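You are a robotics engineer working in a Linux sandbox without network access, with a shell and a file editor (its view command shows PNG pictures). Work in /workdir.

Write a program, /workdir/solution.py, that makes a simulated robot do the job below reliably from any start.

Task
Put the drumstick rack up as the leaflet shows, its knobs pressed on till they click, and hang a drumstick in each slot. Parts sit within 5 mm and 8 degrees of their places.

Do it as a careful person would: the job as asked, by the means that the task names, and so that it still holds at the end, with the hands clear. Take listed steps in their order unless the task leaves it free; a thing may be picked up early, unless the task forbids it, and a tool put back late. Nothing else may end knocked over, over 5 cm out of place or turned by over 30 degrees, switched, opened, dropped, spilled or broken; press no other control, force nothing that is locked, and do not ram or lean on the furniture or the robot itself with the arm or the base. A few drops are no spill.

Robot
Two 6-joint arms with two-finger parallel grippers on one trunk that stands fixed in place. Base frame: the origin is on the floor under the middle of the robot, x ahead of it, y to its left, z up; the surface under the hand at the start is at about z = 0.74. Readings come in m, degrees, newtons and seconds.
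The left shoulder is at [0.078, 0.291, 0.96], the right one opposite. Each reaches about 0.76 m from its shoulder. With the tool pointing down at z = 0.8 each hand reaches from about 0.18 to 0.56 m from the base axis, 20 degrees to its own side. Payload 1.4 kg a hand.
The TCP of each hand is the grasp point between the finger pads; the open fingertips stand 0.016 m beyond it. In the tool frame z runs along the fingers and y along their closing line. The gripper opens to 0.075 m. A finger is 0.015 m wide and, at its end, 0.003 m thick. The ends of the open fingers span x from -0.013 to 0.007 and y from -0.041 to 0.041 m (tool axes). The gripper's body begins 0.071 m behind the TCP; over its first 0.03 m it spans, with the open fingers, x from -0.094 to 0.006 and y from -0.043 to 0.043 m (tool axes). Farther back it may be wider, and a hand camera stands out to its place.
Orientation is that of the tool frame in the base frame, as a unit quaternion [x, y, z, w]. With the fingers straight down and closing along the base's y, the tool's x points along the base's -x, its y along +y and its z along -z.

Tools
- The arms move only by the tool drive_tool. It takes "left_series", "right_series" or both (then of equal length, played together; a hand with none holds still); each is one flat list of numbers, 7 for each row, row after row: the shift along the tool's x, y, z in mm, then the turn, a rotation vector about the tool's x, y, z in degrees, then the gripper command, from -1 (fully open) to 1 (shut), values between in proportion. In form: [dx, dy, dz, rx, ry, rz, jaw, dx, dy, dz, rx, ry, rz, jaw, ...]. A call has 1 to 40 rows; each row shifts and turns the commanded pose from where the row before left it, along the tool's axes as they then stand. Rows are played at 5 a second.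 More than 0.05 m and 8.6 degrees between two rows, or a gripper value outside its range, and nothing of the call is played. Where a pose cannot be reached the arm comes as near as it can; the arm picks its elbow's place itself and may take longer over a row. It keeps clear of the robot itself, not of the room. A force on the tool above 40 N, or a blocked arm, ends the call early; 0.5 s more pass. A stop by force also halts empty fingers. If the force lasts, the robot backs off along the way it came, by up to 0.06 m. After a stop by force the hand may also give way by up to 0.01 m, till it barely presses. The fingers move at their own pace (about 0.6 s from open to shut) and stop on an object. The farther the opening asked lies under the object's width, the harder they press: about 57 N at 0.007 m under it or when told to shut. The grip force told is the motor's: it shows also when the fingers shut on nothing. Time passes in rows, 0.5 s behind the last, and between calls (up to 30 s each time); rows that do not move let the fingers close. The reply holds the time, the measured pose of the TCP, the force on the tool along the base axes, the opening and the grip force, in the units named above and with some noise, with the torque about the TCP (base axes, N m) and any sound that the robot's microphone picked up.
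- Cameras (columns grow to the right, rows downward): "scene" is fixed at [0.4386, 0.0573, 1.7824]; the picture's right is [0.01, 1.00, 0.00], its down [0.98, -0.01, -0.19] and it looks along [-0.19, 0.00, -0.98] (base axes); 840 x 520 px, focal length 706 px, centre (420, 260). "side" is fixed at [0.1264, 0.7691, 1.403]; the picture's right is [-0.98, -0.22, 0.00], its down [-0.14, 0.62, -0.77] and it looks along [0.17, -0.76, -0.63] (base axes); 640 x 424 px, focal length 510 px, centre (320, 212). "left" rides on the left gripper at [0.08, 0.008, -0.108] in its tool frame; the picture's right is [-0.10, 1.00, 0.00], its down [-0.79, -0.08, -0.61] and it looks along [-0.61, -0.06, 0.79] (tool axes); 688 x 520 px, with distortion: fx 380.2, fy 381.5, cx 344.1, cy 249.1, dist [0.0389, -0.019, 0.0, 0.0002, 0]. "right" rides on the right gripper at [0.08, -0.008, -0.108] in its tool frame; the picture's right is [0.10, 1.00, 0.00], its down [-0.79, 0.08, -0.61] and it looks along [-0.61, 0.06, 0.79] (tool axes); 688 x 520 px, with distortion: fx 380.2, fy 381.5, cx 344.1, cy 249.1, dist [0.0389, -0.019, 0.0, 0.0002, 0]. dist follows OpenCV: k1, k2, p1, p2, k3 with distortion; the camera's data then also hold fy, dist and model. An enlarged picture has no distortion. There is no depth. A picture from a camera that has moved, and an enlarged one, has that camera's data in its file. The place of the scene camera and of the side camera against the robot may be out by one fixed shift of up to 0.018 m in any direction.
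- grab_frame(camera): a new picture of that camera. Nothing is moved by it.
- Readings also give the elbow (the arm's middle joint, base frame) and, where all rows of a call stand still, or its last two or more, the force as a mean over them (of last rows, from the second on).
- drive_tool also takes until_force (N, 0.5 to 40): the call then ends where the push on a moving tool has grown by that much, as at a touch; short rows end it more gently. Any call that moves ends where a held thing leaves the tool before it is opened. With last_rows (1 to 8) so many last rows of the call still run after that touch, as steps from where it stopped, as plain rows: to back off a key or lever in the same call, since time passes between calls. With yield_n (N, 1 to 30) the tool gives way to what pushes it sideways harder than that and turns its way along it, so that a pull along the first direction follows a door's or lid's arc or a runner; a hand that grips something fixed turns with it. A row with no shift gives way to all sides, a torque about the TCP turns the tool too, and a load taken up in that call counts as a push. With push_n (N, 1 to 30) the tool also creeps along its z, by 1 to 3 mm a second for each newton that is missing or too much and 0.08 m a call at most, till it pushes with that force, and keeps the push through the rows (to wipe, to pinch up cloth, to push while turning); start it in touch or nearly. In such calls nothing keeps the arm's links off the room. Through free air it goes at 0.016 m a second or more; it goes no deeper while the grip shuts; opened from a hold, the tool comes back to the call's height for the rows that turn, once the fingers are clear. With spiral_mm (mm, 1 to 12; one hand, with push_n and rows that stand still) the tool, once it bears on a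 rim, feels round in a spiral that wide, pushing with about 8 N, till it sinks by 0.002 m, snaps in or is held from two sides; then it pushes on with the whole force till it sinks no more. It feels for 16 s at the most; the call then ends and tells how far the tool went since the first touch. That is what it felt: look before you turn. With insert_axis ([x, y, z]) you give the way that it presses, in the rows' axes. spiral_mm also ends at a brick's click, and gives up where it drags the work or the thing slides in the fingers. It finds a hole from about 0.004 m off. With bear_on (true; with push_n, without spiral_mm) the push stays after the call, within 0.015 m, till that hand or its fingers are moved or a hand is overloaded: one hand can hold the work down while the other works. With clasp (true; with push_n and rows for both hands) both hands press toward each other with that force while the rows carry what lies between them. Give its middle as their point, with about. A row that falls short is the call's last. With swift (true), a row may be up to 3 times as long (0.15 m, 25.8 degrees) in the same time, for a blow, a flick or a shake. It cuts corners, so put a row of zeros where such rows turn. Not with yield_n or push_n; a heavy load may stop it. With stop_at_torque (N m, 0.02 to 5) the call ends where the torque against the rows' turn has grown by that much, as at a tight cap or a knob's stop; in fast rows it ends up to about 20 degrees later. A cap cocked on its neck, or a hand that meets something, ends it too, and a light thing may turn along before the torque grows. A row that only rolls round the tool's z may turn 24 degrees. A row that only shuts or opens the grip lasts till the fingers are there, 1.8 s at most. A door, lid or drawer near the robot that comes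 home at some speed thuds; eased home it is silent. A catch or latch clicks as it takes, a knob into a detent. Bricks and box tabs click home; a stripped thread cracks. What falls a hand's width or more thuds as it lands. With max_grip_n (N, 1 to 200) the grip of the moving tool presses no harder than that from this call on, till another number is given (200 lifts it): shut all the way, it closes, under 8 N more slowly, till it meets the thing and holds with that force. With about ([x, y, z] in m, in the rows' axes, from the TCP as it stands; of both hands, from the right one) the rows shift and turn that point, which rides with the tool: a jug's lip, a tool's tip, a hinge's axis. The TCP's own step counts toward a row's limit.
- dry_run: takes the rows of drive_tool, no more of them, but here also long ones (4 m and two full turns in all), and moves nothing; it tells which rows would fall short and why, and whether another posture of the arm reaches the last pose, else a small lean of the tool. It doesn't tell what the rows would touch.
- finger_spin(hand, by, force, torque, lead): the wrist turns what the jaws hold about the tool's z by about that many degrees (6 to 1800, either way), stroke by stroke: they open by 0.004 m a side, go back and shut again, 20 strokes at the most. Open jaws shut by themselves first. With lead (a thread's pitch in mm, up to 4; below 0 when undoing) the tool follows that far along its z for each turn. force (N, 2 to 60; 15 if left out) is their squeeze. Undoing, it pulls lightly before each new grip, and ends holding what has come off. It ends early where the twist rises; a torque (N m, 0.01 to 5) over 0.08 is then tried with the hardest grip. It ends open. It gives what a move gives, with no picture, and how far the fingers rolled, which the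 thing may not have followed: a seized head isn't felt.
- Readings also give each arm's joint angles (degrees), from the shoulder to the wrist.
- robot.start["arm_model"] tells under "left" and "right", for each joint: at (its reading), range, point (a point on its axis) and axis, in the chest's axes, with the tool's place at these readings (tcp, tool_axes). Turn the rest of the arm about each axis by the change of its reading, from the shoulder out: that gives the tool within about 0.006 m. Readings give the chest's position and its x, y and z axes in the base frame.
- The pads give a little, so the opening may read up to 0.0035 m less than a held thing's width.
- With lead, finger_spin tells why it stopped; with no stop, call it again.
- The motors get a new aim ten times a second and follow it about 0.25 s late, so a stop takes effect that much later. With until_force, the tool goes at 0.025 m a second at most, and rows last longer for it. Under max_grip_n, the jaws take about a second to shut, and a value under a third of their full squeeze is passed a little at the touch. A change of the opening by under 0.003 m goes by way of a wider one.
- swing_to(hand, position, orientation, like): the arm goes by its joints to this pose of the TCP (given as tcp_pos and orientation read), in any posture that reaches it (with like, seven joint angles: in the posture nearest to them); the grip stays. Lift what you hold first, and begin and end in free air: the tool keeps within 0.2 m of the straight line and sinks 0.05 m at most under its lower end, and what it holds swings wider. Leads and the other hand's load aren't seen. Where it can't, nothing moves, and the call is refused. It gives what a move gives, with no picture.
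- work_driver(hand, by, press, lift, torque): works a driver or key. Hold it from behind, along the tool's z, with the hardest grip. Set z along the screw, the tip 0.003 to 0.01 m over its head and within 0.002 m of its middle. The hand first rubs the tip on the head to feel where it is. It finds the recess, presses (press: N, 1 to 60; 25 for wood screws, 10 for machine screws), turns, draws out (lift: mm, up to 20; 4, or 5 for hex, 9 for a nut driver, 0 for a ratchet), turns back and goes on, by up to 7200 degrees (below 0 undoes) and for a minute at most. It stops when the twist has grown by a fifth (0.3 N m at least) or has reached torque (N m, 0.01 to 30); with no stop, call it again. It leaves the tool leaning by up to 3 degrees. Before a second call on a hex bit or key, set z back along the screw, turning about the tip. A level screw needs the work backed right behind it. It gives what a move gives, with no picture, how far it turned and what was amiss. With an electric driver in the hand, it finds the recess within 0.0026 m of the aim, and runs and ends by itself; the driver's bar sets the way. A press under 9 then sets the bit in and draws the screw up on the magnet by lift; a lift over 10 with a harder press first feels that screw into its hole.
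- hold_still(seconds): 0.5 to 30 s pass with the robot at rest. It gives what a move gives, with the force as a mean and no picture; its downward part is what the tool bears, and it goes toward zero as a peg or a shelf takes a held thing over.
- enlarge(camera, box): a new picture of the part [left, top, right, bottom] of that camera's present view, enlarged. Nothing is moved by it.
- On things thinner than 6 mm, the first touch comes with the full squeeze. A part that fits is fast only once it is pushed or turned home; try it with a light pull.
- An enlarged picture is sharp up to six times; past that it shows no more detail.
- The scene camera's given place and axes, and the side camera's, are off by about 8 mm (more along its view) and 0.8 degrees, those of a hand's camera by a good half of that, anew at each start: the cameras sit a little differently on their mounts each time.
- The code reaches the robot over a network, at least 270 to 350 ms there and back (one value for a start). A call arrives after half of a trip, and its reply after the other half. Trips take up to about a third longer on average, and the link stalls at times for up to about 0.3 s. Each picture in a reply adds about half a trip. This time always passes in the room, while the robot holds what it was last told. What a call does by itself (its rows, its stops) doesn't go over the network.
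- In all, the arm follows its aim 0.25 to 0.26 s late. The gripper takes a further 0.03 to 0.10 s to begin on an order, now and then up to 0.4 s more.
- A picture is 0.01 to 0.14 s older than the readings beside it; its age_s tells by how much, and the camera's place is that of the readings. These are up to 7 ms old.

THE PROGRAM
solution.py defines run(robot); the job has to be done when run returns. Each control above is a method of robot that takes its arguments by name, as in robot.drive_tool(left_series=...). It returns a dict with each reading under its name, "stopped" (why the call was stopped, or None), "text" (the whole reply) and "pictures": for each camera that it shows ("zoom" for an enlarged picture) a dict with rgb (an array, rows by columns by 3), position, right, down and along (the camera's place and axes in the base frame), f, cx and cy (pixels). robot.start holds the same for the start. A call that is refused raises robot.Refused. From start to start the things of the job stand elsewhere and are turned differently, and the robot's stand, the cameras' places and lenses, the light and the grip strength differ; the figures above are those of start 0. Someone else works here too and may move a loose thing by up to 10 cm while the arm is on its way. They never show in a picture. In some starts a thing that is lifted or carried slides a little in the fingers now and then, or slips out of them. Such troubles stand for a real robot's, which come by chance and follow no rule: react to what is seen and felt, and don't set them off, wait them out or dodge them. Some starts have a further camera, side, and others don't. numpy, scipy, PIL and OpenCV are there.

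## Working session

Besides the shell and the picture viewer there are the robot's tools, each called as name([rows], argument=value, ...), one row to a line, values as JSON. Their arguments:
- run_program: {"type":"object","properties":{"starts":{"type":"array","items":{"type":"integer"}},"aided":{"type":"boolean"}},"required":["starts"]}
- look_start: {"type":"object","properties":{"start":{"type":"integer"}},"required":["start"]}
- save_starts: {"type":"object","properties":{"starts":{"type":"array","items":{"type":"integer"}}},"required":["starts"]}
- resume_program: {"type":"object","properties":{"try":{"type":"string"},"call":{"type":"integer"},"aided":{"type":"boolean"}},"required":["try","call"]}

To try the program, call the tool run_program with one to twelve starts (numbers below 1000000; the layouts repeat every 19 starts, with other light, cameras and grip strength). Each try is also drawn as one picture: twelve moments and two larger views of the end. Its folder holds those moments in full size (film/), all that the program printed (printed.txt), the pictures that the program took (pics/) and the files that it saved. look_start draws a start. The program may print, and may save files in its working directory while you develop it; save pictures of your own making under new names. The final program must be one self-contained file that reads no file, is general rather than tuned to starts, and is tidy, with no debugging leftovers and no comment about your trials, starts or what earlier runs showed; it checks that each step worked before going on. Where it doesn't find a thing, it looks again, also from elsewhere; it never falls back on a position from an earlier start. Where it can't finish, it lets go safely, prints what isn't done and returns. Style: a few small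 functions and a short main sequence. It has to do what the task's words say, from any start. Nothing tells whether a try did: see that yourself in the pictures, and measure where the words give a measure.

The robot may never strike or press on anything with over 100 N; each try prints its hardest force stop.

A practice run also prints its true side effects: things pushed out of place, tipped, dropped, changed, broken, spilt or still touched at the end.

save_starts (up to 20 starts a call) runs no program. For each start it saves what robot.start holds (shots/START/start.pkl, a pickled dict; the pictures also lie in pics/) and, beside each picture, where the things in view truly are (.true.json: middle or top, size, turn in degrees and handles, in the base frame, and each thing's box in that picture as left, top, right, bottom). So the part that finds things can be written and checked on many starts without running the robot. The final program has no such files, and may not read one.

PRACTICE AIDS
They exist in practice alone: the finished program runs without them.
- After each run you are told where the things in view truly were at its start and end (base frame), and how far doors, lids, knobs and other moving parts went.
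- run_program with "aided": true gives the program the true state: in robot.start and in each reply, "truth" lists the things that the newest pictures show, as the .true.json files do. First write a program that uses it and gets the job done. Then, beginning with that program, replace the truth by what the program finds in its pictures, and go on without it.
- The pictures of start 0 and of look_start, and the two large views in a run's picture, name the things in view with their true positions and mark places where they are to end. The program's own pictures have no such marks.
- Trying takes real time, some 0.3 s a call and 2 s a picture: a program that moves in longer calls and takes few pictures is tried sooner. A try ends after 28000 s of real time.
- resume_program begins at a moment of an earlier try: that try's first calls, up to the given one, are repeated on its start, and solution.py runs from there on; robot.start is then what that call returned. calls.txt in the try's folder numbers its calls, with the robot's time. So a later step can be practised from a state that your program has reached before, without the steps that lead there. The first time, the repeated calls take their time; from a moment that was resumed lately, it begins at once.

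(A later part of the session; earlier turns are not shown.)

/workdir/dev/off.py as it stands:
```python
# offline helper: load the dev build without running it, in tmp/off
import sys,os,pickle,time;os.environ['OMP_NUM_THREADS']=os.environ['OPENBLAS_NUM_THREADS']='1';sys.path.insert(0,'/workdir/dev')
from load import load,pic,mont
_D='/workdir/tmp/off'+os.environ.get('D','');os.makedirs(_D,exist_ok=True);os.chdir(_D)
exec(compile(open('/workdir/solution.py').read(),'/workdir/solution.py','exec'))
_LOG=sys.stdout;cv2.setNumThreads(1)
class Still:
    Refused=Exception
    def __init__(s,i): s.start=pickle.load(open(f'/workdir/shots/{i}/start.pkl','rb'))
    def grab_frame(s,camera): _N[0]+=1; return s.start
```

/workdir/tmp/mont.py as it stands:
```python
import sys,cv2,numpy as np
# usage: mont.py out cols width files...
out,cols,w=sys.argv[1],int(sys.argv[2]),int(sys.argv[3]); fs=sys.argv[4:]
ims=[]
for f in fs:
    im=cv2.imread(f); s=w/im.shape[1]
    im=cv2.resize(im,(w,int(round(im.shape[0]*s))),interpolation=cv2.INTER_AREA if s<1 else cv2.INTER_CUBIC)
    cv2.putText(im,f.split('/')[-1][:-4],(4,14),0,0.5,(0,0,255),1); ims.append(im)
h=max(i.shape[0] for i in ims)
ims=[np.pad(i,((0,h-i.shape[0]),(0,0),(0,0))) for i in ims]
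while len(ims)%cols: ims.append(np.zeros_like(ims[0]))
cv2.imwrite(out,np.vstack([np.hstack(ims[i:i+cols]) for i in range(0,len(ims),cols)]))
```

```bash
cd /workdir && cat src/70_handle.py src/80_build.py; cat dev/sub.py dev/gym.py tmp/plan_post.py; cat build.sh final.sh
```

```text
# ---------------------------------------------------------------- picking up and putting down

# The place on the thing and its width there, how much wider the fingers open, the hand's turn
# relative to the thing as it lies, and how far toward the fingertips the place lies. Then, if the
# thing is to swing down in a light grip as it is lifted, the hand's pitch when it hangs; and, in
# a tight spot, how far the hand leans about the thing's length and comes in off its middle.
Grasp = collections.namedtuple("Grasp", "place width spare yaw pitch depth hang lean aside", defaults=[0, 0, 0])
Choice = collections.namedtuple("Choice", "ease arm thing grasp", defaults=[0, None, None, None])

PITCHES = (-38, -30, -24, -20, -17, -14, -11, -8, -5, 0, 6, 12, 20, 28, 37, 46)
GRASP_RANGES = {
    "post": [(np.outer((80, 90, 70, 99, 60), Z), [12], (16, 8), (0, 180), PITCHES, (8.5, 12.5))],
    "bar": [([(-11, 26.5, 4.5), (-11, -26.5, 4.5)], [35], [13], (0, 180), PITCHES, (8, 13.5)),
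            ([(0, 26.5, 4.5), (0, -26.5, 4.5)], [48], (13, 8), (90, -90), PITCHES, (9, 13.5))],
    "knob": [(np.outer((11, 5), Z), [22], [14], range(0, 360, 15), PITCHES, [9])],
    "drumstick": [([Z], [24], [9], (0, 180), PITCHES, [8], (15, 25, 35))],
}
# Any grip at all, good only for getting a thing out into the open.
ROUGH = (0, 180), (0, 25, -25, 50), (11, 14), [0], (0, 14, -14, 30, -30), (0, 3, -3)
ROUGH_RANGES = {
    "post": [(np.outer((80, 50, 110, 25, 133, 7), Z), [12], [9], *ROUGH), ([Z * 152], [8], [9], *ROUGH)],
    "bar": [([(0, y, 4.5) for y in np.arange(-132.5, 133, 53)], [48], [9], (90, -90), (0, 25, -25), [14], [0], [0], (0, 3, -3))],
    "knob": [([Z * 11], [22], [9], range(0, 360, 20), *ROUGH[1:])],
    "drumstick": [([-Z * z], [width], [13], *ROUGH) for z, width in ((78, 44), (16, 13), (-1, 24))],
}
LIFT, HOIST = shift(Z * 45), shift(Z * 145)
LIGHT_GRIP, FULL_GRIP = 5, 200
# How far off its way a thing may lean, and how it may be tilted when it is put down.
LEANS = {"drumstick": (0, 7, -7, 14, -14)}
LANDINGS = {"drumstick": (0, -35), "knob": (0, 24, -24)}


def upright(thing):
    return abs(thing.axis[2]) > 0.7


def liking(grasp):
    awkward = np.abs([grasp.pitch / 200, grasp.hang / 400, grasp.lean / 120, grasp.aside / 20])
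    return np.prod(1 - awkward) * 8 / grasp.depth * (1 if grasp.spare > 8 else 0.6)


def grasps(thing, ranges=GRASP_RANGES):
    """The grasps out of these ranges that suit a thing as it lies, the best liked first."""
    options = [Grasp(*values) for entry in ranges[thing.kind] for values in itertools.product(*entry)]
    options = [g._replace(hang=0) for g in options] if upright(thing) else [g for g in options if g.yaw % 180 == 0]
    return sorted(options, key=liking, reverse=True)


def grasp_pose(thing, grasp):
    _, across, up = thing.pose[:3, :3].T
    if not upright(thing):
        across, up = np.cross(Z, up), Z - up[2] * up * (not grasp.hang)
    return (frame(thing.point(*grasp.place), up * np.sign(up[2]), across) @ turn(X * grasp.lean)
            @ tool_pose(0, grasp.yaw, grasp.pitch) @ shift([0, grasp.aside, -grasp.depth]))


def above(thing, grasp, height=45):
    """The tool's pose on its way down to a grasp; near the pedestal that way slants."""
    return shift(height * (Z + X * ramp(thing.middle()[0], 205, 185) / 2)) @ grasp_pose(thing, grasp)


def withdrawn(tool):
    return shift(Z * 20) @ tool @ shift(-Z * 28)


def lifted(thing, grasp):
    """The tool's pose once the thing has been picked up, and that pose as seen from the thing."""
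    if not grasp.hang:
        return above(thing, grasp), inv(thing.pose) @ grasp_pose(thing, grasp._replace(aside=0))
    return (HOIST @ grasp_pose(thing, grasp._replace(pitch=grasp.hang)),
            tool_pose(grasp.place, 0, grasp.hang) @ shift(-Z * grasp.depth))


def ease(room, tools, least):
    """How comfortably the tool can take all these poses; zero if no more than the least asked."""
    postures, worst = [], 14
    for tool in tools:
        postures.append(room.arm.joints(tool))
        if postures[-1] is None or (worst := min(worst, joint_room(postures[-1]))) <= least:
            return 0
    for q in postures[::-1]:
        if (worst := min(worst, 3 * room.gap(q))) <= least:
            return 0
    return worst


def best_way(room, ways, hold, least=0):
    """The easiest of some ways of the held thing, with its ease; the fingers have to open level."""
    best = 0, None
    for way in (way for way in ways if abs(way[-1, 2] @ hold[:, 1]) < 0.3):
        tools = [*way @ hold, withdrawn(way[-1] @ hold)]
        best = max(best, (ease(room, tools, max(best[0], least)), way), key=lambda entry: entry[0])
    return best


def choose_grasp(cell, things, ways, least=1.5, options=()):
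    """The easiest choice for picking one of the things up and taking it along one of the ways, if there are any.

    It is the better if it leaves the thing room to turn a little in the fingers.
    """
    best = Choice()
    for thing, arm in itertools.product(things, cell.arms):
        room, missed = Room(cell, arm, [thing], alone=True), cell.missed(thing)
        for grasp in options or grasps(thing):
            tool, (raised, hold) = grasp_pose(thing, grasp), lifted(thing, grasp)
            luck = np.prod([0.5 if (old.yaw, old.depth) == (grasp.yaw, grasp.depth) else 0.8 for old in missed])
            needed = max(best.ease / luck, least) / liking(grasp)
            room.carry(grasp.width + (-4 if grasp.hang else grasp.spare))
            score = ease(room, [*between(raised, tool, 5 if grasp.hang else 2), above(thing, grasp), tool], needed)
            if score and ways and (score := min(score, best_way(room, ways, hold, needed)[0])):
                score = (score + min(score, *(best_way(room, ways, hold @ turn(Y * slip))[0] for slip in (-5, 5)))) / 2
            best = max(best, Choice(score * liking(grasp) * luck, arm, thing, grasp), key=lambda choice: choice.ease)
    log("grasp", best[0], best[1] and (best[1].hand, best[2].kind, best[2].point()), best[3] and tuple(best[3]))
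    return best


def check_load(cell, arm, *cameras):
    """Looks at the held thing, which may have slid in the fingers."""
    confirm(cell, arm.load, *(cell.picture(camera) for camera in (arm.camera, *cameras)))


def take_hold(cell, arm, thing, grasp):
    """Grips a thing, looking at it on the way in."""
    cell.misses.append((thing.middle(), grasp))
    arm.jaw, arm.grasp = grasp.width + grasp.spare, grasp
    approach(cell, arm, [above(thing, grasp), grasp_pose(thing, grasp), lifted(thing, grasp)[0]])
    for height, within in ((27, 5), (0, 1)):
        confirm(cell, thing, cell.picture(arm.camera))
        if Room(cell, arm, [thing]).gap_at(grasp_pose(thing, grasp)) < -4:
            raise Setback(f"the {thing.kind} has got out of the hand's reach")
        settle(cell, arm, above(thing, grasp, height), within)
    log("at grasp", twist_between(arm.pose, grasp_pose(thing, grasp)), arm.force)
    set_jaw(cell, arm, 0, max_grip_n=LIGHT_GRIP if grasp.hang else FULL_GRIP)
    log("opening", arm.opening, arm.force)
    if not -5 < arm.opening - grasp.width < 2.5:
        raise Setback(f"the fingers missed the {thing.kind}")
    cell.misses.pop()
    arm.load = thing
    cell.put(arm.grip, arm, GRIP_DOUBT[thing.kind], arm.pose @ shift(Z * grasp.depth))
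    cell.put(thing, arm.grip, np.zeros(6), arm.pose @ inv(lifted(thing, grasp)[1]))


def pick(cell, arm, thing, grasp):
    """Grips and lifts a thing; one that swings down is gripped firmly as soon as it hangs free."""
    rise, floor = inv(grasp_pose(thing, grasp)) @ lifted(thing, grasp)[0], thing.cloud()[:, 2].min()
    take_hold(cell, arm, thing, grasp)
    raised = arm.pose @ rise
    if grasp.hang:
        lowest = apply(raised @ inv(arm.pose), thing.cloud())[:, 2].min()
        glide(cell, arm, shift(Z * (floor + 5 - lowest)) @ raised, pace=0.2, wait=2)
        set_jaw(cell, arm, 0, max_grip_n=FULL_GRIP)
    glide(cell, arm, raised, pace=0.2, wait=2)
    check_load(cell, arm)


def holding(arm, pose):
    """The tool's pose at which the held thing has this pose."""
    return pose @ inv(arm.load.pose) @ arm.pose


def way_for_load(cell, arm, ways):
    """The easiest of the ways for the thing as it is held, or None."""
    room, hold = Room(cell, arm, alone=True).carry(arm.grasp.width + arm.grasp.spare), holding(arm, np.eye(4))
    found = (best_way(room, [way @ turn(Y * lean) for way in ways], hold)[1] for lean in LEANS.get(arm.load.kind, [0]))
    return next((way for way in found if way is not None), None)


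def carry_to(cell, arm, ways):
    """Brings the held thing to the beginning of one of the ways, and returns that way."""
    for _ in range(3):
        if (way := way_for_load(cell, arm, ways)) is None:
            raise Setback(f"the {arm.load.kind} cannot be brought to its place in this grip")
        approach(cell, arm, holding(arm, way))
        cell.belief.track(arm.grip, GRIP_DOUBT[arm.load.kind])
        before = arm.grip.state
        with contextlib.suppress(Setback):
            check_load(cell, arm)
        if norm(twist_between(before, arm.grip.state)) < 5:
            break
    return way


def let_go(cell, arm):
    arm.load = None
    set_jaw(cell, arm, arm.grasp.width + arm.grasp.spare)
    glide(cell, arm, withdrawn(arm.pose), pace=0.2)


def free_places(cell, thing, near):
    """Poses in which a thing could rest clear of all else, those near a point first."""
    kind, places, jitter = thing.kind, [], np.random.default_rng(len(cell.misses))
    others = cKDTree(cloud_tree(t for t in [*cell.things, *cell.fixtures, cell.pedestal] if t is not thing).data[:, :2])
    spots = apply(cell.board.pose, list(itertools.product(range(-100, 101, 25), range(-375, 376, 30), [0])))
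    spots = spots[(np.abs(apply(inv(cell.pan.pose), spots)[:, :2]) > (60, 172)).any(1)]
    spread = 50 + 80 * len(cell.missed(thing))
    rests = [(rest, yaws) for rest, yaws in RESTS[kind][:2] if rest[2, 2] * thing.axis[2] > -0.7]
    for (rest, yaws), point in itertools.product(rests, spots):
        for yaw in range(0, 360, 45) if len(yaws) > 1 else yaws:
            cloud = Body(kind, pose := shift(point) @ turn(Z * yaw) @ rest).cloud()
            if (gap := min(others.query(cloud[::7, :2], distance_upper_bound=25)[0].min(), 25)) > 10:
                cost = norm(point - near) - 300 * pose[2, 2] - 20 * gap + jitter.normal(0, spread)
                places.append((cost, shift(Z * (point[2] - cloud[:, 2].min())) @ pose))
    return [pose for _, pose in sorted(places, key=lambda place: place[0])]


def ways_down(thing, place):
    """Ways to put a thing down so that it comes to rest in this place."""
    cloud, ways = Body(thing.kind).cloud(), []
    for tilt in LANDINGS.get(thing.kind, [0]) if min(place[2, 2], thing.axis[2]) < 0.7 else [0]:
        pose = place @ shift(cloud.mean(0)) @ turn(Y * tilt) @ shift(-cloud.mean(0))
        sunk = apply(place, cloud)[:, 2].min() - apply(pose, cloud)[:, 2].min()
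        way = np.array([shift(Z * (sunk + height)) @ pose for height in (45, 2)])
        ways += [way @ turn(Z * spin) for spin in SPINS[thing.kind]]
    return ways


def put_down(cell, arm, places):
    """Lays the held thing in the easiest of some places."""
    thing = arm.load
    way = carry_to(cell, arm, [way for place in places for way in ways_down(thing, place)])
    with contextlib.suppress(Setback):
        settle(cell, arm, holding(arm, way[-1]), 2)
    cell.lay(thing, 1, min(places, key=lambda place: norm((ways_down(thing, place)[0] - way)[..., 2:] * (30, 1))))
    let_go(cell, arm)


def relay(cell, thing, ways):
    """Moves a thing to where it is easily picked up for these ways; tells whether that was possible.

    When that has failed before, any new place will do as a step on the way.
    """
    places = free_places(cell, thing, ways[0][0][:3, 3] * (0.7, 0.3, 1))[:40]
    usual, rough = (choose_grasp(cell, [thing], [], 1.2, grasps(thing, r)) for r in (GRASP_RANGES, ROUGH_RANGES))
    manners = [(3, grasps(thing))] * bool(usual.ease > 3) + [(1.2, [rough.grasp])] * bool(rough.arm)
    emptied = copy.copy(cell)
    emptied.things = [other for other in cell.things if other is not thing]
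    for anywhere, manner, place in itertools.product((False, True)[:1 + len(cell.missed(thing))], manners, places):
        choice = choose_grasp(cell, [thing], ways_down(thing, place), *manner)
        if choice.arm and (anywhere or choose_grasp(emptied, [Body(thing.kind, place)], ways, 4).arm):
            pick(cell, *choice[1:])
            put_down(cell, choice.arm, [place])
            return True
    return False


def fetch(cell, kind, ways):
    """Picks up a loose thing of this kind, so that it can go along one of the ways; returns the arm."""
    if not (things := sorted(cell.loose(kind), key=lambda thing: len(cell.missed(thing)))):
        raise Setback(f"no loose {kind} is to be seen")
    thing = things[1:] and choose_grasp(cell, things, ways).thing or things[0]
    examine(cell, thing)
    choice = choose_grasp(cell, [thing], ways)
    if choice.ease < 4 * 0.5 ** len(cell.missed(thing)) and relay(cell, thing, ways):
        examine(cell, thing)
        choice = choose_grasp(cell, [thing], ways)
    if not choice.arm:
        cell.misses.append((thing.middle(), grasps(thing)[0]))
        raise Setback(f"no {kind} can be reached")
    pick(cell, *choice[1:])
    return choice.arm
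# ---------------------------------------------------------------- putting the rack up

PATIENCE = 10


def line_up(cell, arm, seat):
    """Carries the held thing to the mouth of its seat; returns its whole way, seen from the seat."""
    tolerance, origin = FITTINGS[seat.kind].tolerance, seat.pose(cell)
    way = inv(origin) @ carry_to(cell, arm, seat.ways(cell))
    expect(cell, arm.load)
    sweep = apply(origin, way[:, :3, 3]) - apply(origin, way[0, :3, 3])
    sight_in(cell, arm, seat, tolerance * np.r_[1.1, 1.1, 2], sweep)
    guide(cell, arm, seat, way[1], 1.5)
    check_load(cell, arm, cell.other(arm).camera)
    sight_in(cell, arm, seat, (1.5, 1.5, 3), sweep)
    guide(cell, arm, seat, way[2], 1.3 * tolerance)
    return way


def guide(cell, arm, seat, pose, within):
    """Feels the held thing's way to a pose as seen from its seat."""
    points = apply(inv(holding(arm, np.eye(4))), np.array(FITTINGS[seat.kind].mouths) * Y)
    settle(cell, arm, holding(arm, seat.pose(cell) @ pose), within, points)


def press_home(cell, arm):
    """Presses the held knob down, till it clicks or as hard as is safe, and eases off again."""
    for _ in range(6):
        if cell.sounds or arm.force[2] > 25:
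            break
        glide(cell, arm, shift(-Z * 3.5) @ arm.pose, pace=0.05, wait=2)
        log("press", arm.force)
    if arm.force[2] > 8:
        glide(cell, arm, shift(Z * arm.force[2] / 4) @ arm.pose, pace=0.1)


def put_in(cell, arm, seat, way):
    """Moves the held thing into its seat; if it does not go in, it is drawn back unless it clicks on."""
    cell.sounds.clear()
    try:
        for pose in way[3:]:
            guide(cell, arm, seat, pose, 2)
        if seat.kind == "knob":
            return press_home(cell, arm)
        check_load(cell, arm, cell.other(arm).camera)
        if cell.belief.match(*cell.rack) < 0.5:
            expect(cell, cell.pan)
        log("misfit", seat.misfit(cell, arm.load, way[-1][:3, 3]), seat.misfit(cell, arm.load), cell.belief.match(*cell.rack, benefit=1))
        if seat.misfit(cell, arm.load, way[-1][:3, 3]) > 8:
            raise Setback(f"the {seat.name} did not go into its place")
    except Setback:
        for pose in way[2::-1]:
            if arm.opening > 3 and not cell.sounds:
                guide(cell, arm, seat, pose, 4)
        if not cell.sounds:
            raise
        guide(cell, arm, seat, way[-1], 3)


def release(cell, arm, seat):
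    """Lets go of the thing in its seat, and looks whether it stays there."""
    thing = arm.load
    cell.belief.fade(cell.pan, 0.995, LYING_DOUBT["pan"])
    for part in cell.rack[1:]:
        cell.belief.fade(part, 0.8, FITTINGS[part.kind].doubt)
    cell.put(thing, cell.pan, FITTINGS[seat.kind].doubt, seat.pose(cell))
    let_go(cell, arm)
    if cell.sounds:
        cell.fitted.add(thing)
    confirm(cell, thing, *(cell.picture(each.camera) for each in cell.arms))
    log("INSTALLED", seat.name, seat.misfit(cell, thing), twist_between(seat.pose(cell), thing.pose))


def set_right(cell, seat, thing):
    """Grips a thing that is nearly in its seat and moves it there; a knob beside its pin is picked up.

    A knob that sits right and makes no sound when it is pressed again has clicked before.
    """
    beside = seat.kind == "knob" and norm((thing.point() - seat.pose(cell)[:3, 3])[:2]) > 5
    _, arm, _, grasp = choose_grasp(cell, [thing], [way if beside else way[-1:] for way in seat.ways(cell)], 0)
    if not arm:
        raise Setback(f"the {seat.name} cannot be set right")
    if beside:
        return pick(cell, arm, thing, grasp)
    take_hold(cell, arm, thing, grasp)
    way = inv(seat.pose(cell)) @ min(seat.ways(cell), key=lambda way: norm(way[-1] - thing.pose))
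    way[3:] = way[-1]
    put_in(cell, arm, seat, way)
    release(cell, arm, seat)
    cell.fitted.add(thing)


def install(cell, seat):
    if not cell.loads and seat.occupant(cell):
        set_right(cell, seat, seat.occupant(cell))
    if not seat.occupant(cell):
        arm = next((arm for arm in cell.arms if arm.load), None) or fetch(cell, seat.kind, seat.ways(cell))
        put_in(cell, arm, seat, line_up(cell, arm, seat))
        release(cell, arm, seat)
    if not seat.done(cell):
        raise Setback(f"the {seat.name} is not home yet")


def back_off(cell):
    """Notes what has slipped away, opens fingers that hold nothing, and lifts the hands clear."""
    for arm in cell.arms:
        if arm.load and arm.opening < 3:
            cell.things.remove(arm.load)
            arm.load = None
        if not arm.load and not arm.jaw:
            set_jaw(cell, arm, min(arm.opening + arm.grasp.spare, FULL_OPENING))
        if Room(cell, arm).gap(arm.q) < SAFE_GAP:
            glide(cell, arm, LIFT @ arm.pose, pace=0.2, until_force=15)


def empty_hands(cell):
    for arm in (arm for arm in cell.arms if arm.load):
        put_down(cell, arm, free_places(cell, arm.load, arm.point())[:150])


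def open_seats(cell):
    return [seat for seat in SEATS if not seat.done(cell)]


def recover(cell, afresh):
    """Gets the hands clear, looks at everything anew, and puts down what cannot go on as it is held."""
    back_off(cell)
    for arm in cell.arms:
        cell.belief.fade(arm, 0.99, ARM_DOUBT)
    for thing in (thing for kind in LYING_DOUBT if kind != "board" for thing in cell.loose(kind)):
        cell.belief.fade(thing, 0.96, LYING_DOUBT[thing.kind])
    look_again(cell)
    for arm, seat in itertools.product((arm for arm in cell.arms if arm.load), open_seats(cell)[:1]):
        if afresh or seat.kind != arm.load.kind or seat.occupant(cell) or way_for_load(cell, arm, seat.ways(cell)) is None:
            empty_hands(cell)


def assemble(cell):
    """Works through the seats in the leaflet's order, looking anew after each setback and at the end."""
    setbacks, unsure = collections.Counter(), False
    while unsure or open_seats(cell):
        seat = next(iter(open_seats(cell)), None)
        try:
            if unsure:
                recover(cell, afresh=setbacks[seat] % 4 == 3)
            else:
                install(cell, seat)
            unsure = not unsure and not open_seats(cell)
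        except Setback as setback:
            print("Setback:", setback)
            log("SETBACK", setback)
            setbacks[seat], unsure = setbacks[seat] + 1, True
            if setbacks[seat] == PATIENCE:
                return


def withdraw(cell):
    """Leaves the hands empty and clear."""
    for step in (back_off, empty_hands):
        with contextlib.suppress(Setback):
            step(cell)
    for arm in cell.arms:
        with contextlib.suppress(Setback):
            if arm.load:
                drop = arm.load.cloud()[:, 2].min() - cell.level.point()[2]
                glide(cell, arm, shift(-Z * drop) @ arm.pose, until_force=8)
                cell.lay(arm.load)
                let_go(cell, arm)
            travel(cell, arm, parked(arm))


def run(robot):
    cell = take_stock(robot)
    if cell.things:
        assemble(cell)
        withdraw(cell)
    for seat in open_seats(cell):
        print(f"Not done: the {seat.name}")
def sub(p,*pairs):
    import glob
    p=glob.glob('/workdir/src/'+p+'*')[0] if p[0].isdigit() else '/workdir/'+p;s=open(p).read()
    for a,b in zip(pairs[::2],pairs[1::2]):
        if isinstance(a,tuple):
            i=s.index(a[0]);j=s.index(a[1],i+1) if a[1] else len(s);s=s[:i]+b+s[j:]
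        else:
            assert s.count(a)==1,(p,s.count(a),a);s=s.replace(a,b)
    open(p,'w').write(s)

_drive=Cell.drive;_pick=pick;_D={};_relay=relay
def relay(*a):
    _D['relay']=True
    try: return _relay(*a)
    finally: _D['relay']=False
def pick(cell,arm,thing,grasp):
    if 'rng' not in _D:
        _D['rng']=np.random.default_rng(int(abs(cell.robot.start['left_tcp_pos'][0])*1e6+cell.robot.start['pictures']['scene']['f']*100));_D['left']=dict(zip(SEATS,_PLAN))
    _D['n']=None;seat=open_seats(cell)[0]
    if not _D.get('relay') and _D['left'][seat]>0: _D['n']=int(_D['rng'].integers(6,32))+(16 if grasp.hang else 0);_D['seat']=seat
    _pick(cell,arm,thing,grasp)
def _dr(c,arm,rows,**o):
    moving=sum(bool(r.any()) for r in rows)
    if arm.load and _D.get('n') and moving:
        if moving<_D['n']: _D['n']-=moving
        else:
            n,_D['n']=_D['n'],None;_drive(c,arm,rows[:n],**o);log('DROPPED',arm.load.kind,arm.load.middle(),arm.load.axis);_D['left'][_D['seat']]-=1
            c.robot.drive_tool(**{arm.hand+'_series':[v for j in (1-2*min(arm.opening+12,75)/75,)*3+(1,)*3 for v in (0,0,0,0,0,0,j)]});rows=STILL;o={}
    return _drive(c,arm,rows,**o)
Cell.drive=_dr
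PATIENCE=6
_PLAN=[2,2];del SEATS[2:]
#!/bin/bash
# usage: build.sh [extra files]  (dev build with recorder)
cd /workdir; cat src/*.py "$@" dev/rec.py > solution.py; python -m py_compile solution.py && wc -l solution.py
#!/bin/bash
# final build: no log lines, no recorder
cd /workdir; python - <<'PY'
import glob,re
s='\n\n\n'.join(open(f).read().strip('\n') for f in sorted(glob.glob('src/*.py')))+'\n'
s=re.sub(r'(?m)^ *log\(.*\n','',s)
open('solution.py','w').write(s)
print(len(s.splitlines()),'lines; longest',max(map(len,s.splitlines())),'; over 120:',sum(len(l)>120 for l in s.splitlines()))
PY
python -m py_compile solution.py; python -m pyflakes solution.py 2>/dev/null; grep -nE "\blog\(|DEV|open\(|pickle" solution.py
```

```bash
cd /workdir && cp -r src tmp/src_022 && cat dev/rec.py dev/cell.py dev/replay.py dev/l.sh dev/g.sh; ls runs/022_start158 | head -80 | tr '\n' ' '; df -h /workdir | tail -1; nproc
```

```text
import pickle as _pickle, time as _time, traceback as _tb, cv2 as _cv2
_LOG=open('log.txt','w',buffering=1); _REC=open('rec.pkl','wb'); _N=[0,0.0]
np.set_printoptions(precision=2,suppress=True,linewidth=170)
_TRUTH={}
_MID={'post':(80,'rack post'),'bar':(4.5,'slotted bar'),'knob':(10,'post knob'),'drumstick':(-53.6,'chicken drumstick'),'pan':(17,'drip pan')}
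def log(*a): print('[%d %.0fs]'%tuple(_N),*a,file=_LOG)
def note(kind,**k): _pickle.dump((kind,_N[0],k,None),_REC); _REC.flush()
def _pack(r):
    r=dict(r); r['pictures']={c:{**p,'rgb':_cv2.imencode('.jpg',p['rgb'][...,::-1],[_cv2.IMWRITE_JPEG_QUALITY,98,_cv2.IMWRITE_JPEG_SAMPLING_FACTOR,_cv2.IMWRITE_JPEG_SAMPLING_FACTOR_444])[1]} for c,p in r.get('pictures',{}).items()}
    return r
class _Rec:
    def __init__(s,robot):
        s._r=robot; s.start=robot.start; s.Refused=robot.Refused; s.spent={}
        _pickle.dump(('start',0,{},_pack(robot.start)),_REC)
    def __getattr__(s,name):
        def call(**k):
            t=_time.time(); _N[0]+=1
            r=getattr(s._r,name)(**k)
            a=s.spent.setdefault(name,[0,0]); a[0]+=1; a[1]=round(a[1]+_time.time()-t,1)
            _N[1]=r.get('time_s',_N[1])
            _pickle.dump((name,_N[0],k,_pack(r)),_REC); _REC.flush()
            extra={a:b for a,b in r.items() if not a.startswith(('left_','right_','chest','left joints','right joints')) and a not in('text','time_s','pictures','truth') and b}
            if r.get('truth'): _TRUTH[_N[0]]=r['truth']
            if extra: log('   reply',name,extra)
            return r
        return call
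def _overlay(view,bodies):
    im=np.clip(view.rgb,0,255).astype('u1')
    for b in bodies:
        for s in b.solids:
            if not (s.colour and s.slack): continue
            P,px,n,d=view.contour(b,s)
            if not len(P): continue
            hit=Outline(view,b,s,np.eye(6),np.zeros((6,6))).pull(0)[2]>.5
            for p,h in zip(px,hit): _cv2.circle(im,tuple(np.int32(p*16)),14,(0,255,0) if h else (0,0,255),-1,_cv2.LINE_AA,4)
    return im
_study=Cell.study; _picture=Cell.picture
def _pic(c,*a,**k):
    v=_picture(c,*a,**k); v.n=_N[0]; return v
def _st(c,*views,**k):
    before={b:b.pose for b in c.arms+c.things}; t=_time.time()
    r=_study(c,*views,**k)
    for v in views:
        im=_overlay(v,c.things+[c.pedestal]); _cv2.putText(im,str(getattr(v,'n',0)),(4,22),0,.8,(255,0,255),2)
        _cv2.imwrite('v%03d.jpg'%getattr(v,'n',0),im[...,::-1])
    log('  study',[v.camera.kind for v in views],' '.join('%s:%.2f'%(b.kind[:4],c.belief.match(b)) for b in c.things if c.belief.match(b)>0),
        ' '.join('%s%s'%(a.hand[0].upper(),(a.point()-before[a][:3,3]).round(1).tolist()) for a in c.arms),'%.1fs'%(_time.time()-t))
    T=[t for v in views for t in _TRUTH.get(getattr(v,'n',0),[])];o=[]
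    for b in c.things:
        if b.kind in _MID and c.belief.match(b)>0:
            E=[(b.point(0,0,_MID[b.kind][0])-np.array(t['centre'])*1000,t) for t in T if t['name']==_MID[b.kind][1]]
            if E:
                e,t=min(E,key=lambda e:norm(e[0]))
                if 2.5<norm(e)<30 or b.parent.kind=='grip': o.append('%s%s'%(b.kind[:4],e.round(1).tolist())+(' yaw %s tilt %s (est %.0f)'%(t['yaw'],t.get('tilt'),angle(b.axis,Z)) if b.parent is not c.level else ''))
    for a in c.arms:
        if a.load: o.append('GRIP %s'%twist_between(shift(Z*a.grasp.depth),a.grip.state).round(1).tolist())
    if o: log('     err',*o)
    return r
Cell.study=_st; Cell.picture=_pic
_run=run;_guide=guide;_install=install
def guide(cell,arm,seat,pose,within):
    try: _guide(cell,arm,seat,pose,within)
    finally: log("guide", pose[:3, 3], twist_between(seat.pose(cell) @ pose, arm.load.pose), "F", arm.force)
def install(cell,seat): save(cell);_install(cell,seat)
_search_kind=search_kind
def _slim(v): return dict(f=v.f,centre=v.centre,size=v.size,rgb=_cv2.imencode('.png',np.uint16(v.rgb*4))[1],backdrop=_cv2.imencode('.png',np.uint16(np.minimum(v.backdrop,6e4)))[1],pose=v.camera.pose)
def _fat(d):
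    v=object.__new__(View);b=np.float32(_cv2.imdecode(d['backdrop'],-1));b[b==6e4]=1e5
    v.__dict__.update(f=d['f'],centre=d['centre'],size=d['size'],rgb=np.float32(_cv2.imdecode(d['rgb'],-1))/4,backdrop=b,depths=b,camera=Body('camera',d['pose']));return v
def search_kind(cell,views,kind,margin):
    if kind=='post' and cell.first_views and len(cell.all('post'))<2 and _TRUTH:
        for v in views+cell.first_views:
            if not hasattr(v,'file'): v.file='view_%d_%d.pkl'%(v.n,v in cell.first_views);_pickle.dump(_slim(v),open(v.file,'wb'))
        _pickle.dump(([(v.file,v.camera.pose) for v in views],[(v.file,v.camera.pose) for v in cell.first_views],[(t.kind,t.pose) for t in cell.things],cell.level.pose,margin,[t for v in views for t in _TRUTH.get(v.n,[])]),open('search_%d.pkl'%_N[0],'wb'))
    _search_kind(cell,views,kind,margin)
def run(robot):
    r=_Rec(robot); t=_time.time()
    try:
        if cell := restore(r): assemble(cell), withdraw(cell), print(open_seats(cell))
        else: _run(r)
    except Exception: log(_tb.format_exc()); print("EXC",_tb.format_exc().splitlines()[-1])
    finally: log('real %.0f s'%(_time.time()-t),r.spent,'cpu %.0f'%_time.process_time())
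def save(cell):
    """dev: store the cell so that resume_program can go on from this call"""
    cell.drive(cell.left,STILL)
    bodies=[];ids={}
    def enc(v):
        if isinstance(v,(Body,Belief,View)):
            if id(v) not in ids:
                ids[id(v)]=len(bodies);bodies.append(None);i=ids[id(v)]
                bodies[i]=(type(v).__name__,{k:enc(x) for k,x in v.__dict__.items() if k not in('solids','hits','rgb','depths','backdrop')})
            return ('@',ids[id(v)])
        if isinstance(v,set): return ('S',[enc(x) for x in v])
        if isinstance(v,list): return ('L',[enc(x) for x in v])
        if isinstance(v,dict): return ('D',[(enc(k),enc(x)) for k,x in v.items()])
        if isinstance(v,Grasp): return ('G',tuple(v))
        return ('V',v)
    top={k:enc(v) for k,v in cell.__dict__.items() if k not in('robot','first_views')};top['misses']=('V',[]);top['first_views']=('V',[])
    if not __import__('os').path.exists('first.pkl'): _pickle.dump([_slim(v) for v in cell.first_views],open('first.pkl','wb'))
    _pickle.dump((top,bodies),open('cell_%d.pkl'%round(_N[1]*10),'wb'));log('SAVED call',_N[0])
def restore(robot):
    import glob
    f=sorted(glob.glob('/workdir/runs/*/cell_%d.pkl'%round(robot.start['time_s']*10)))
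    if not f: return None
    top,bodies=_pickle.load(open(f[-1],'rb'));objs=[object.__new__(globals()[n]) for n,_ in bodies]
    def dec(e):
        t,v=e
        return objs[v] if t=='@' else {dec(x) for x in v} if t=='S' else Grasp(*v) if t=='G' else [dec(x) for x in v] if t=='L' else {dec(k):dec(x) for k,x in v} if t=='D' else v
    for o,(n,d) in zip(objs,bodies):
        o.__dict__.update({k:dec(v) for k,v in d.items()})
        if isinstance(o,Body): o.solids=SHAPES.get(o.kind,[])
    cell=object.__new__(Cell);cell.__dict__.update({k:dec(v) for k,v in top.items()});cell.robot=robot
    cell.belief.hits={};g=f[-1].rsplit('/',1)[0]+'/first.pkl'
    cell.first_views=[_fat(d) for d in _pickle.load(open(g,'rb'))] if __import__('os').path.exists(g) else []
    for n,v in enumerate(cell.first_views): v.n=n
    cell.__dict__.setdefault('leaflet',(0,np.inf));cell.__dict__.setdefault('first_places',{})
    for a in cell.arms: a.read(robot.start)
    log('restored',f[-1]);return cell
# offline: cell_of(run, stamp) restores a saved cell; parts(room,q) splits the clearance
exec(open('/workdir/dev/off.py').read())
import glob
def cell_of(run,stamp):
    R=load(run);r=[r for _,n,k,r in R if r and 'left_tcp_pos' in r and round(r['time_s']*10)==stamp][-1]
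    f=glob.glob(f'/workdir/runs/{run}/cell_{stamp}.pkl');g=glob.glob;glob.glob=lambda p:f
    class Rb: start=r;Refused=Exception
    c=restore(Rb);glob.glob=g;c.casts={n:colour_cast(pic(R[0][3],n)['rgb']) for n in R[0][3]['pictures']};return c
def parts(self,q):
    links = self.arm.true_links(q)
    points, shoulder, elbow = self.points(links), links[0][:3, 3], links[2][:3, 3]
    hand, (x, _, z) = points[:len(self.cloud)], (local := apply(self.to_board, points)).T
    th=self.things.query(points, distance_upper_bound=40)[0]
    P=dict(thf=th[:self.fine].min(),thb=th[self.fine:].min()-4,bo=box_gap(local, (-150, -440, -99), (150, 440, 0)).min(),pt=box_gap(points, *PEDESTAL).min() - 3,pr=box_gap(self.points(link_poses(self.arm.hand, q)), *PEDESTAL).min() - 7,
      lf=(0.866 * (150 - x) + 0.5 * (z + 8)).min(),ot=self.other.query(points[::2], distance_upper_bound=70)[0].min() - 25,
      ua=segment_gap(hand, shoulder, elbow).min() - 60,tu=segment_gap(hand, shoulder, shoulder - 130 * Z).min() - 65,jr=joint_room(q)/3)
    return {k:round(float(v),1) for k,v in P.items() if v<4}
# replays a recorded try through the present build, whatever the arguments: python dev/replay.py RUN [last call]
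exec(open('/workdir/dev/off.py').read())
class Done(BaseException): pass
class Replay:
    class Refused(Exception): pass
    def __init__(s,d,last=10**9):
        s.R=[r for r in load(d) if r[3] is not None];s.k=1;s.last=last;s.start=s.un(s.R[0][3]);s.prev=s.start
    def un(s,r): return {**r,'pictures':{c:pic(r,c) for c in r['pictures']}}
    def drive_tool(s,**k):
        if s.k>=len(s.R) or s.k>s.last: raise Done
        if s.R[s.k][0]=='drive_tool': s.prev=s.un(s.R[s.k][3]);s.k+=1
        _N[0]=s.k-1;return s.prev
    def grab_frame(s,camera,box=None):
        if camera=='scene' and s.R[s.k-1][2].get('camera')=='scene': return s.un(s.R[s.k-1][3])
        while s.k<len(s.R) and not(s.R[s.k][2].get('camera')==camera and ('box' in s.R[s.k][2])==(box is not None)):
            if s.R[s.k][0]=='drive_tool':
                s.prev=s.un(s.R[s.k][3])
                for a in CELL[0].arms: a.read(s.prev)
            s.k+=1
        if s.k>=len(s.R) or s.k>s.last: raise Done
        s.k+=1;_N[0]=s.k-1;return s.un(s.R[s.k-1][3])
    enlarge=grab_frame
CELL=[None];_ci=Cell.__init__
def _init(c,r): CELL[0]=c;_ci(c,r)
Cell.__init__=_init
def replay(d,last=10**9):
    os.system('rm -f v*.jpg')
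    try: run(Replay(d,last))
    except Done: pass
    return CELL[0]
if __name__=='__main__':
    c=replay(sys.argv[1],*map(int,sys.argv[2:]))
    print([(t.kind[:4],*t.point().round(1).tolist()) for t in c.things])
def resume(d,call,last=10**9):
    """offline: restore the cell saved at that call, and replay the recorded replies from there"""
    r=Replay(d,last);r.start=r.prev=r.un(r.R[call][3]);r.k=call+1;_N[0]=call
    c=CELL[0]=restore(r);c.robot=_Rec(r);return c
def settle(cell,arm,*a):
    r=cell.robot._r
    while r.k<len(r.R) and r.R[r.k][2].get('until_force')==14: cell.drive(arm,STILL,until_force=14)
#!/bin/bash
# dev/l.sh RUN from to: short log; only the last grasp line of each call
/workdir/dev/g.sh $1 $2 $3 'SETB|INST|YES|lies|\] grasp [0-9]|DROPPED|opening' 150 | tac | awk '$3!="grasp" || s[$1]++<1' | tac
#!/bin/bash
# dev/g.sh RUN from to [pattern] [width]
awk -v a=$2 -v b=$3 '{n=substr($1,2)+0} n>=a&&n<=b' /workdir/runs/$1/log.txt | grep -E "${4:-SETB|INST|YES|lies|\] grasp|DROPPED|opening}" | sed 's/array//g; s/  */ /g' | uniq | cut -c1-${5:-170}
calls.txt cell_10035.pkl cell_10990.pkl cell_1636.pkl cell_3116.pkl cell_4711.pkl cell_5774.pkl cell_588.pkl cell_7080.pkl cell_8105.pkl cell_9118.pkl film film.png first.pkl log.txt pics printed.txt rec.pkl search_134.pkl search_196.pkl search_200.pkl search_204.pkl search_212.pkl search_214.pkl search_218.pkl search_222.pkl search_230.pkl search_232.pkl search_236.pkl search_240.pkl search_248.pkl search_250.pkl search_254.pkl search_258.pkl search_266.pkl search_268.pkl search_272.pkl search_276.pkl search_50.pkl search_52.pkl search_77.pkl search_79.pkl search_83.pkl search_87.pkl solution.py v005.jpg v006.jpg v007.jpg v009.jpg v011.jpg v013.jpg v015.jpg v017.jpg v019.jpg v021.jpg v024.jpg v026.jpg v027.jpg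 v029.jpg v031.jpg v038.jpg v046.jpg v048.jpg v050.jpg v052.jpg v055.jpg v057.jpg v058.jpg v060.jpg v062.jpg v066.jpg v073.jpg v075.jpg v077.jpg v079.jpg v081.jpg v083.jpg v085.jpg v087.jpg v090.jpg /dev/vda        252G   13G   69G  16% /
2
```

```bash
cd /workdir && cat dev/off.py | head -30; dev/g.sh 022_start158 180 230 'SETB|DROPPED|\] post|odd' 200 | head -40; ls runs/022_start158/v2[0-2]*; python tmp/mont.py tmp/a.png 3 600 runs/022_start158/v{194,196,198,200,202,204}.jpg
```

```text
# offline helper: load the dev build without running it, in tmp/off
import sys,os,pickle,time;os.environ['OMP_NUM_THREADS']=os.environ['OPENBLAS_NUM_THREADS']='1';sys.path.insert(0,'/workdir/dev')
from load import load,pic,mont
_D='/workdir/tmp/off'+os.environ.get('D','');os.makedirs(_D,exist_ok=True);os.chdir(_D)
exec(compile(open('/workdir/solution.py').read(),'/workdir/solution.py','exec'))
_LOG=sys.stdout;cv2.setNumThreads(1)
class Still:
    Refused=Exception
    def __init__(s,i): s.start=pickle.load(open(f'/workdir/shots/{i}/start.pkl','rb'))
    def grab_frame(s,camera): _N[0]+=1; return s.start
[181 575s] study ['left', 'right'] post:0.85 boar:0.60 pan:0.77 tray:0.95 drum:0.60 drum:0.88 drum:0.89 drum:0.86 drum:0.74 L[-0.1, -0.0, 0.0] R[-0.8, 0.5, 0.3] 1.0s
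[187 595s] SETBACK no post can be reached
[190 618s] study ['scene'] post:0.43 boar:0.81 pan:0.89 tray:0.93 bar:0.91 post:0.71 knob:0.62 knob:0.62 drum:0.79 drum:0.80 drum:0.79 drum:0.74 drum:0.80 L[-0.0, -0.0, -0.0] R[-0.0, -0.0, -0.0] 1.7s
[192 623s] study ['left'] post:0.75 boar:0.72 pan:0.88 tray:0.94 bar:0.80 post:0.17 drum:0.66 drum:0.86 drum:0.87 drum:0.79 L[0.2, -0.3, -0.3] R[-0.0, 0.0, -0.0] 0.8s
[194 630s] study ['right'] post:0.68 boar:0.81 pan:0.86 tray:0.82 bar:0.84 post:0.36 knob:0.67 knob:0.68 drum:0.51 drum:0.47 L[-0.1, -0.0, -0.0] R[-0.1, -0.1, 0.1] 1.0s
[194 630s] odd post [601. -5. 727.] 0.4 0.48 0.56 0.76
[194 630s] odd post [364. 54. 762.] 0.13 0.56 0.98 0.95
[194 630s] odd post [364. 57. 769.] 0.1 0.52 0.99 0.93
[194 630s] odd post [472. 44. 755.] 0.44 0.49 1.0 0.61
[194 630s] odd post [471. 46. 757.] 0.46 0.48 1.0 0.61
[194 630s] odd post [ 392. -188. 766.] 0.01 0.02 0.13 0.12
[194 630s] odd post [ 394. -195. 762.] 0.02 0.01 0.13 0.11
[194 630s] odd post [ 418. -149. 762.] 0.23 0.22 0.36 0.25
[194 630s] odd post [ 419. -157. 767.] 0.25 0.23 0.38 0.27
[194 630s] odd post [247. -19. 762.] 0.1 0.12 0.53 0.52
[194 630s] odd post [244. -18. 759.] 0.09 0.12 0.46 0.44
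[194 630s] post [(0.97, 367, 220, 758, 'K'), (0.65, 367, 220, 758, 'S'), (0.52, 367, 220, 753, 'S'), (0.45, 303, 8, 763, ''), (0.39, 426, 101, 766, ''), (0.22, 368, -80, 758, 'S'), (0.09, 368, -80, 75
[196 644s] err bar[-2.9, -0.0, 0.6] post[-2.5, -0.2, -0.3] yaw 16.0 tilt 0 (est 0) drum[-3.1, -0.2, 0.4] drum[-3.8, 0.0, 0.0] drum[-2.5, 0.3, -1.1] drum[-3.0, -0.1, -0.0] drum[-3.4, 0.4, -0.1]
[196 644s] odd post [358. 53. 771.] 0.11 0.49 0.99 0.93
[196 644s] odd post [357. 53. 765.] 0.1 0.49 0.92 0.88
[196 644s] odd post [499. 404. 756.] 0.09 0.21 1.0 0.99
[196 644s] odd post [504. 410. 758.] 0.14 0.28 1.0 0.99
[196 644s] odd post [ 362. -398. 764.] 0.17 0.41 1.0 0.98
[196 644s] odd post [ 350. -407. 753.] 0.19 0.42 1.0 0.98
[196 644s] odd post [475. 192. 787.] 0.31 0.4 0.86 0.88
[196 644s] odd post [448. 189. 789.] 0.28 0.43 0.93 0.89
[196 644s] odd post [ 310. -211. 763.] 0.02 0.05 0.16 0.14
[196 644s] odd post [ 321. -201. 766.] 0.0 0.01 0.15 0.14
[196 644s] post [(0.97, 367, 220, 758, 'K'), (0.64, 367, 220, 758, 'S'), (0.58, 367, 220, 760, 'S'), (0.38, 297, 9, 774, ''), (0.36, 418, 98, 762, ''), (0.21, 368, -80, 758, 'S'), (0.19, 275, -402, 75
[200 665s] odd post [362. 55. 765.] 0.11 0.5 0.97 0.93
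[200 665s] odd post [366. 55. 767.] 0.09 0.48 0.99 0.94
[200 665s] odd post [481. 607. 761.] 0.05 0.1 1.0 0.96
[200 665s] odd post [474. 595. 762.] 0.07 0.15 1.0 0.96
[200 665s] odd post [485. 647. 768.] 0.1 0.23 1.0 0.97
[200 665s] odd post [483. 640. 766.] 0.2 0.33 1.0 0.97
[200 665s] odd post [597. -14. 749.] 0.33 0.48 1.0 0.71
[200 665s] odd post [601. -23. 746.] 0.34 0.51 1.0 0.67
[200 665s] odd post [ 470. -444. 759.] 0.14 0.23 1.0 0.98
[200 665s] odd post [ 467. -441. 769.] 0.13 0.28 1.0 0.98
[200 665s] post [(1.01, 367, 220, 758, 'K'), (0.69, 367, 220, 758, 'S'), (0.59, 367, 220, 758, 'S'), (0.36, 301, 11, 766, ''), (0.33, 427, 99, 763, ''), (0.24, 368, -80, 758, 'S'), (0.17, 597, -98, 74
runs/022_start158/v200.jpg
runs/022_start158/v202.jpg
runs/022_start158/v204.jpg
runs/022_start158/v208.jpg
runs/022_start158/v210.jpg
runs/022_start158/v212.jpg
runs/022_start158/v214.jpg
runs/022_start158/v216.jpg
runs/022_start158/v218.jpg
runs/022_start158/v220.jpg
runs/022_start158/v222.jpg
runs/022_start158/v226.jpg
runs/022_start158/v228.jpg
```

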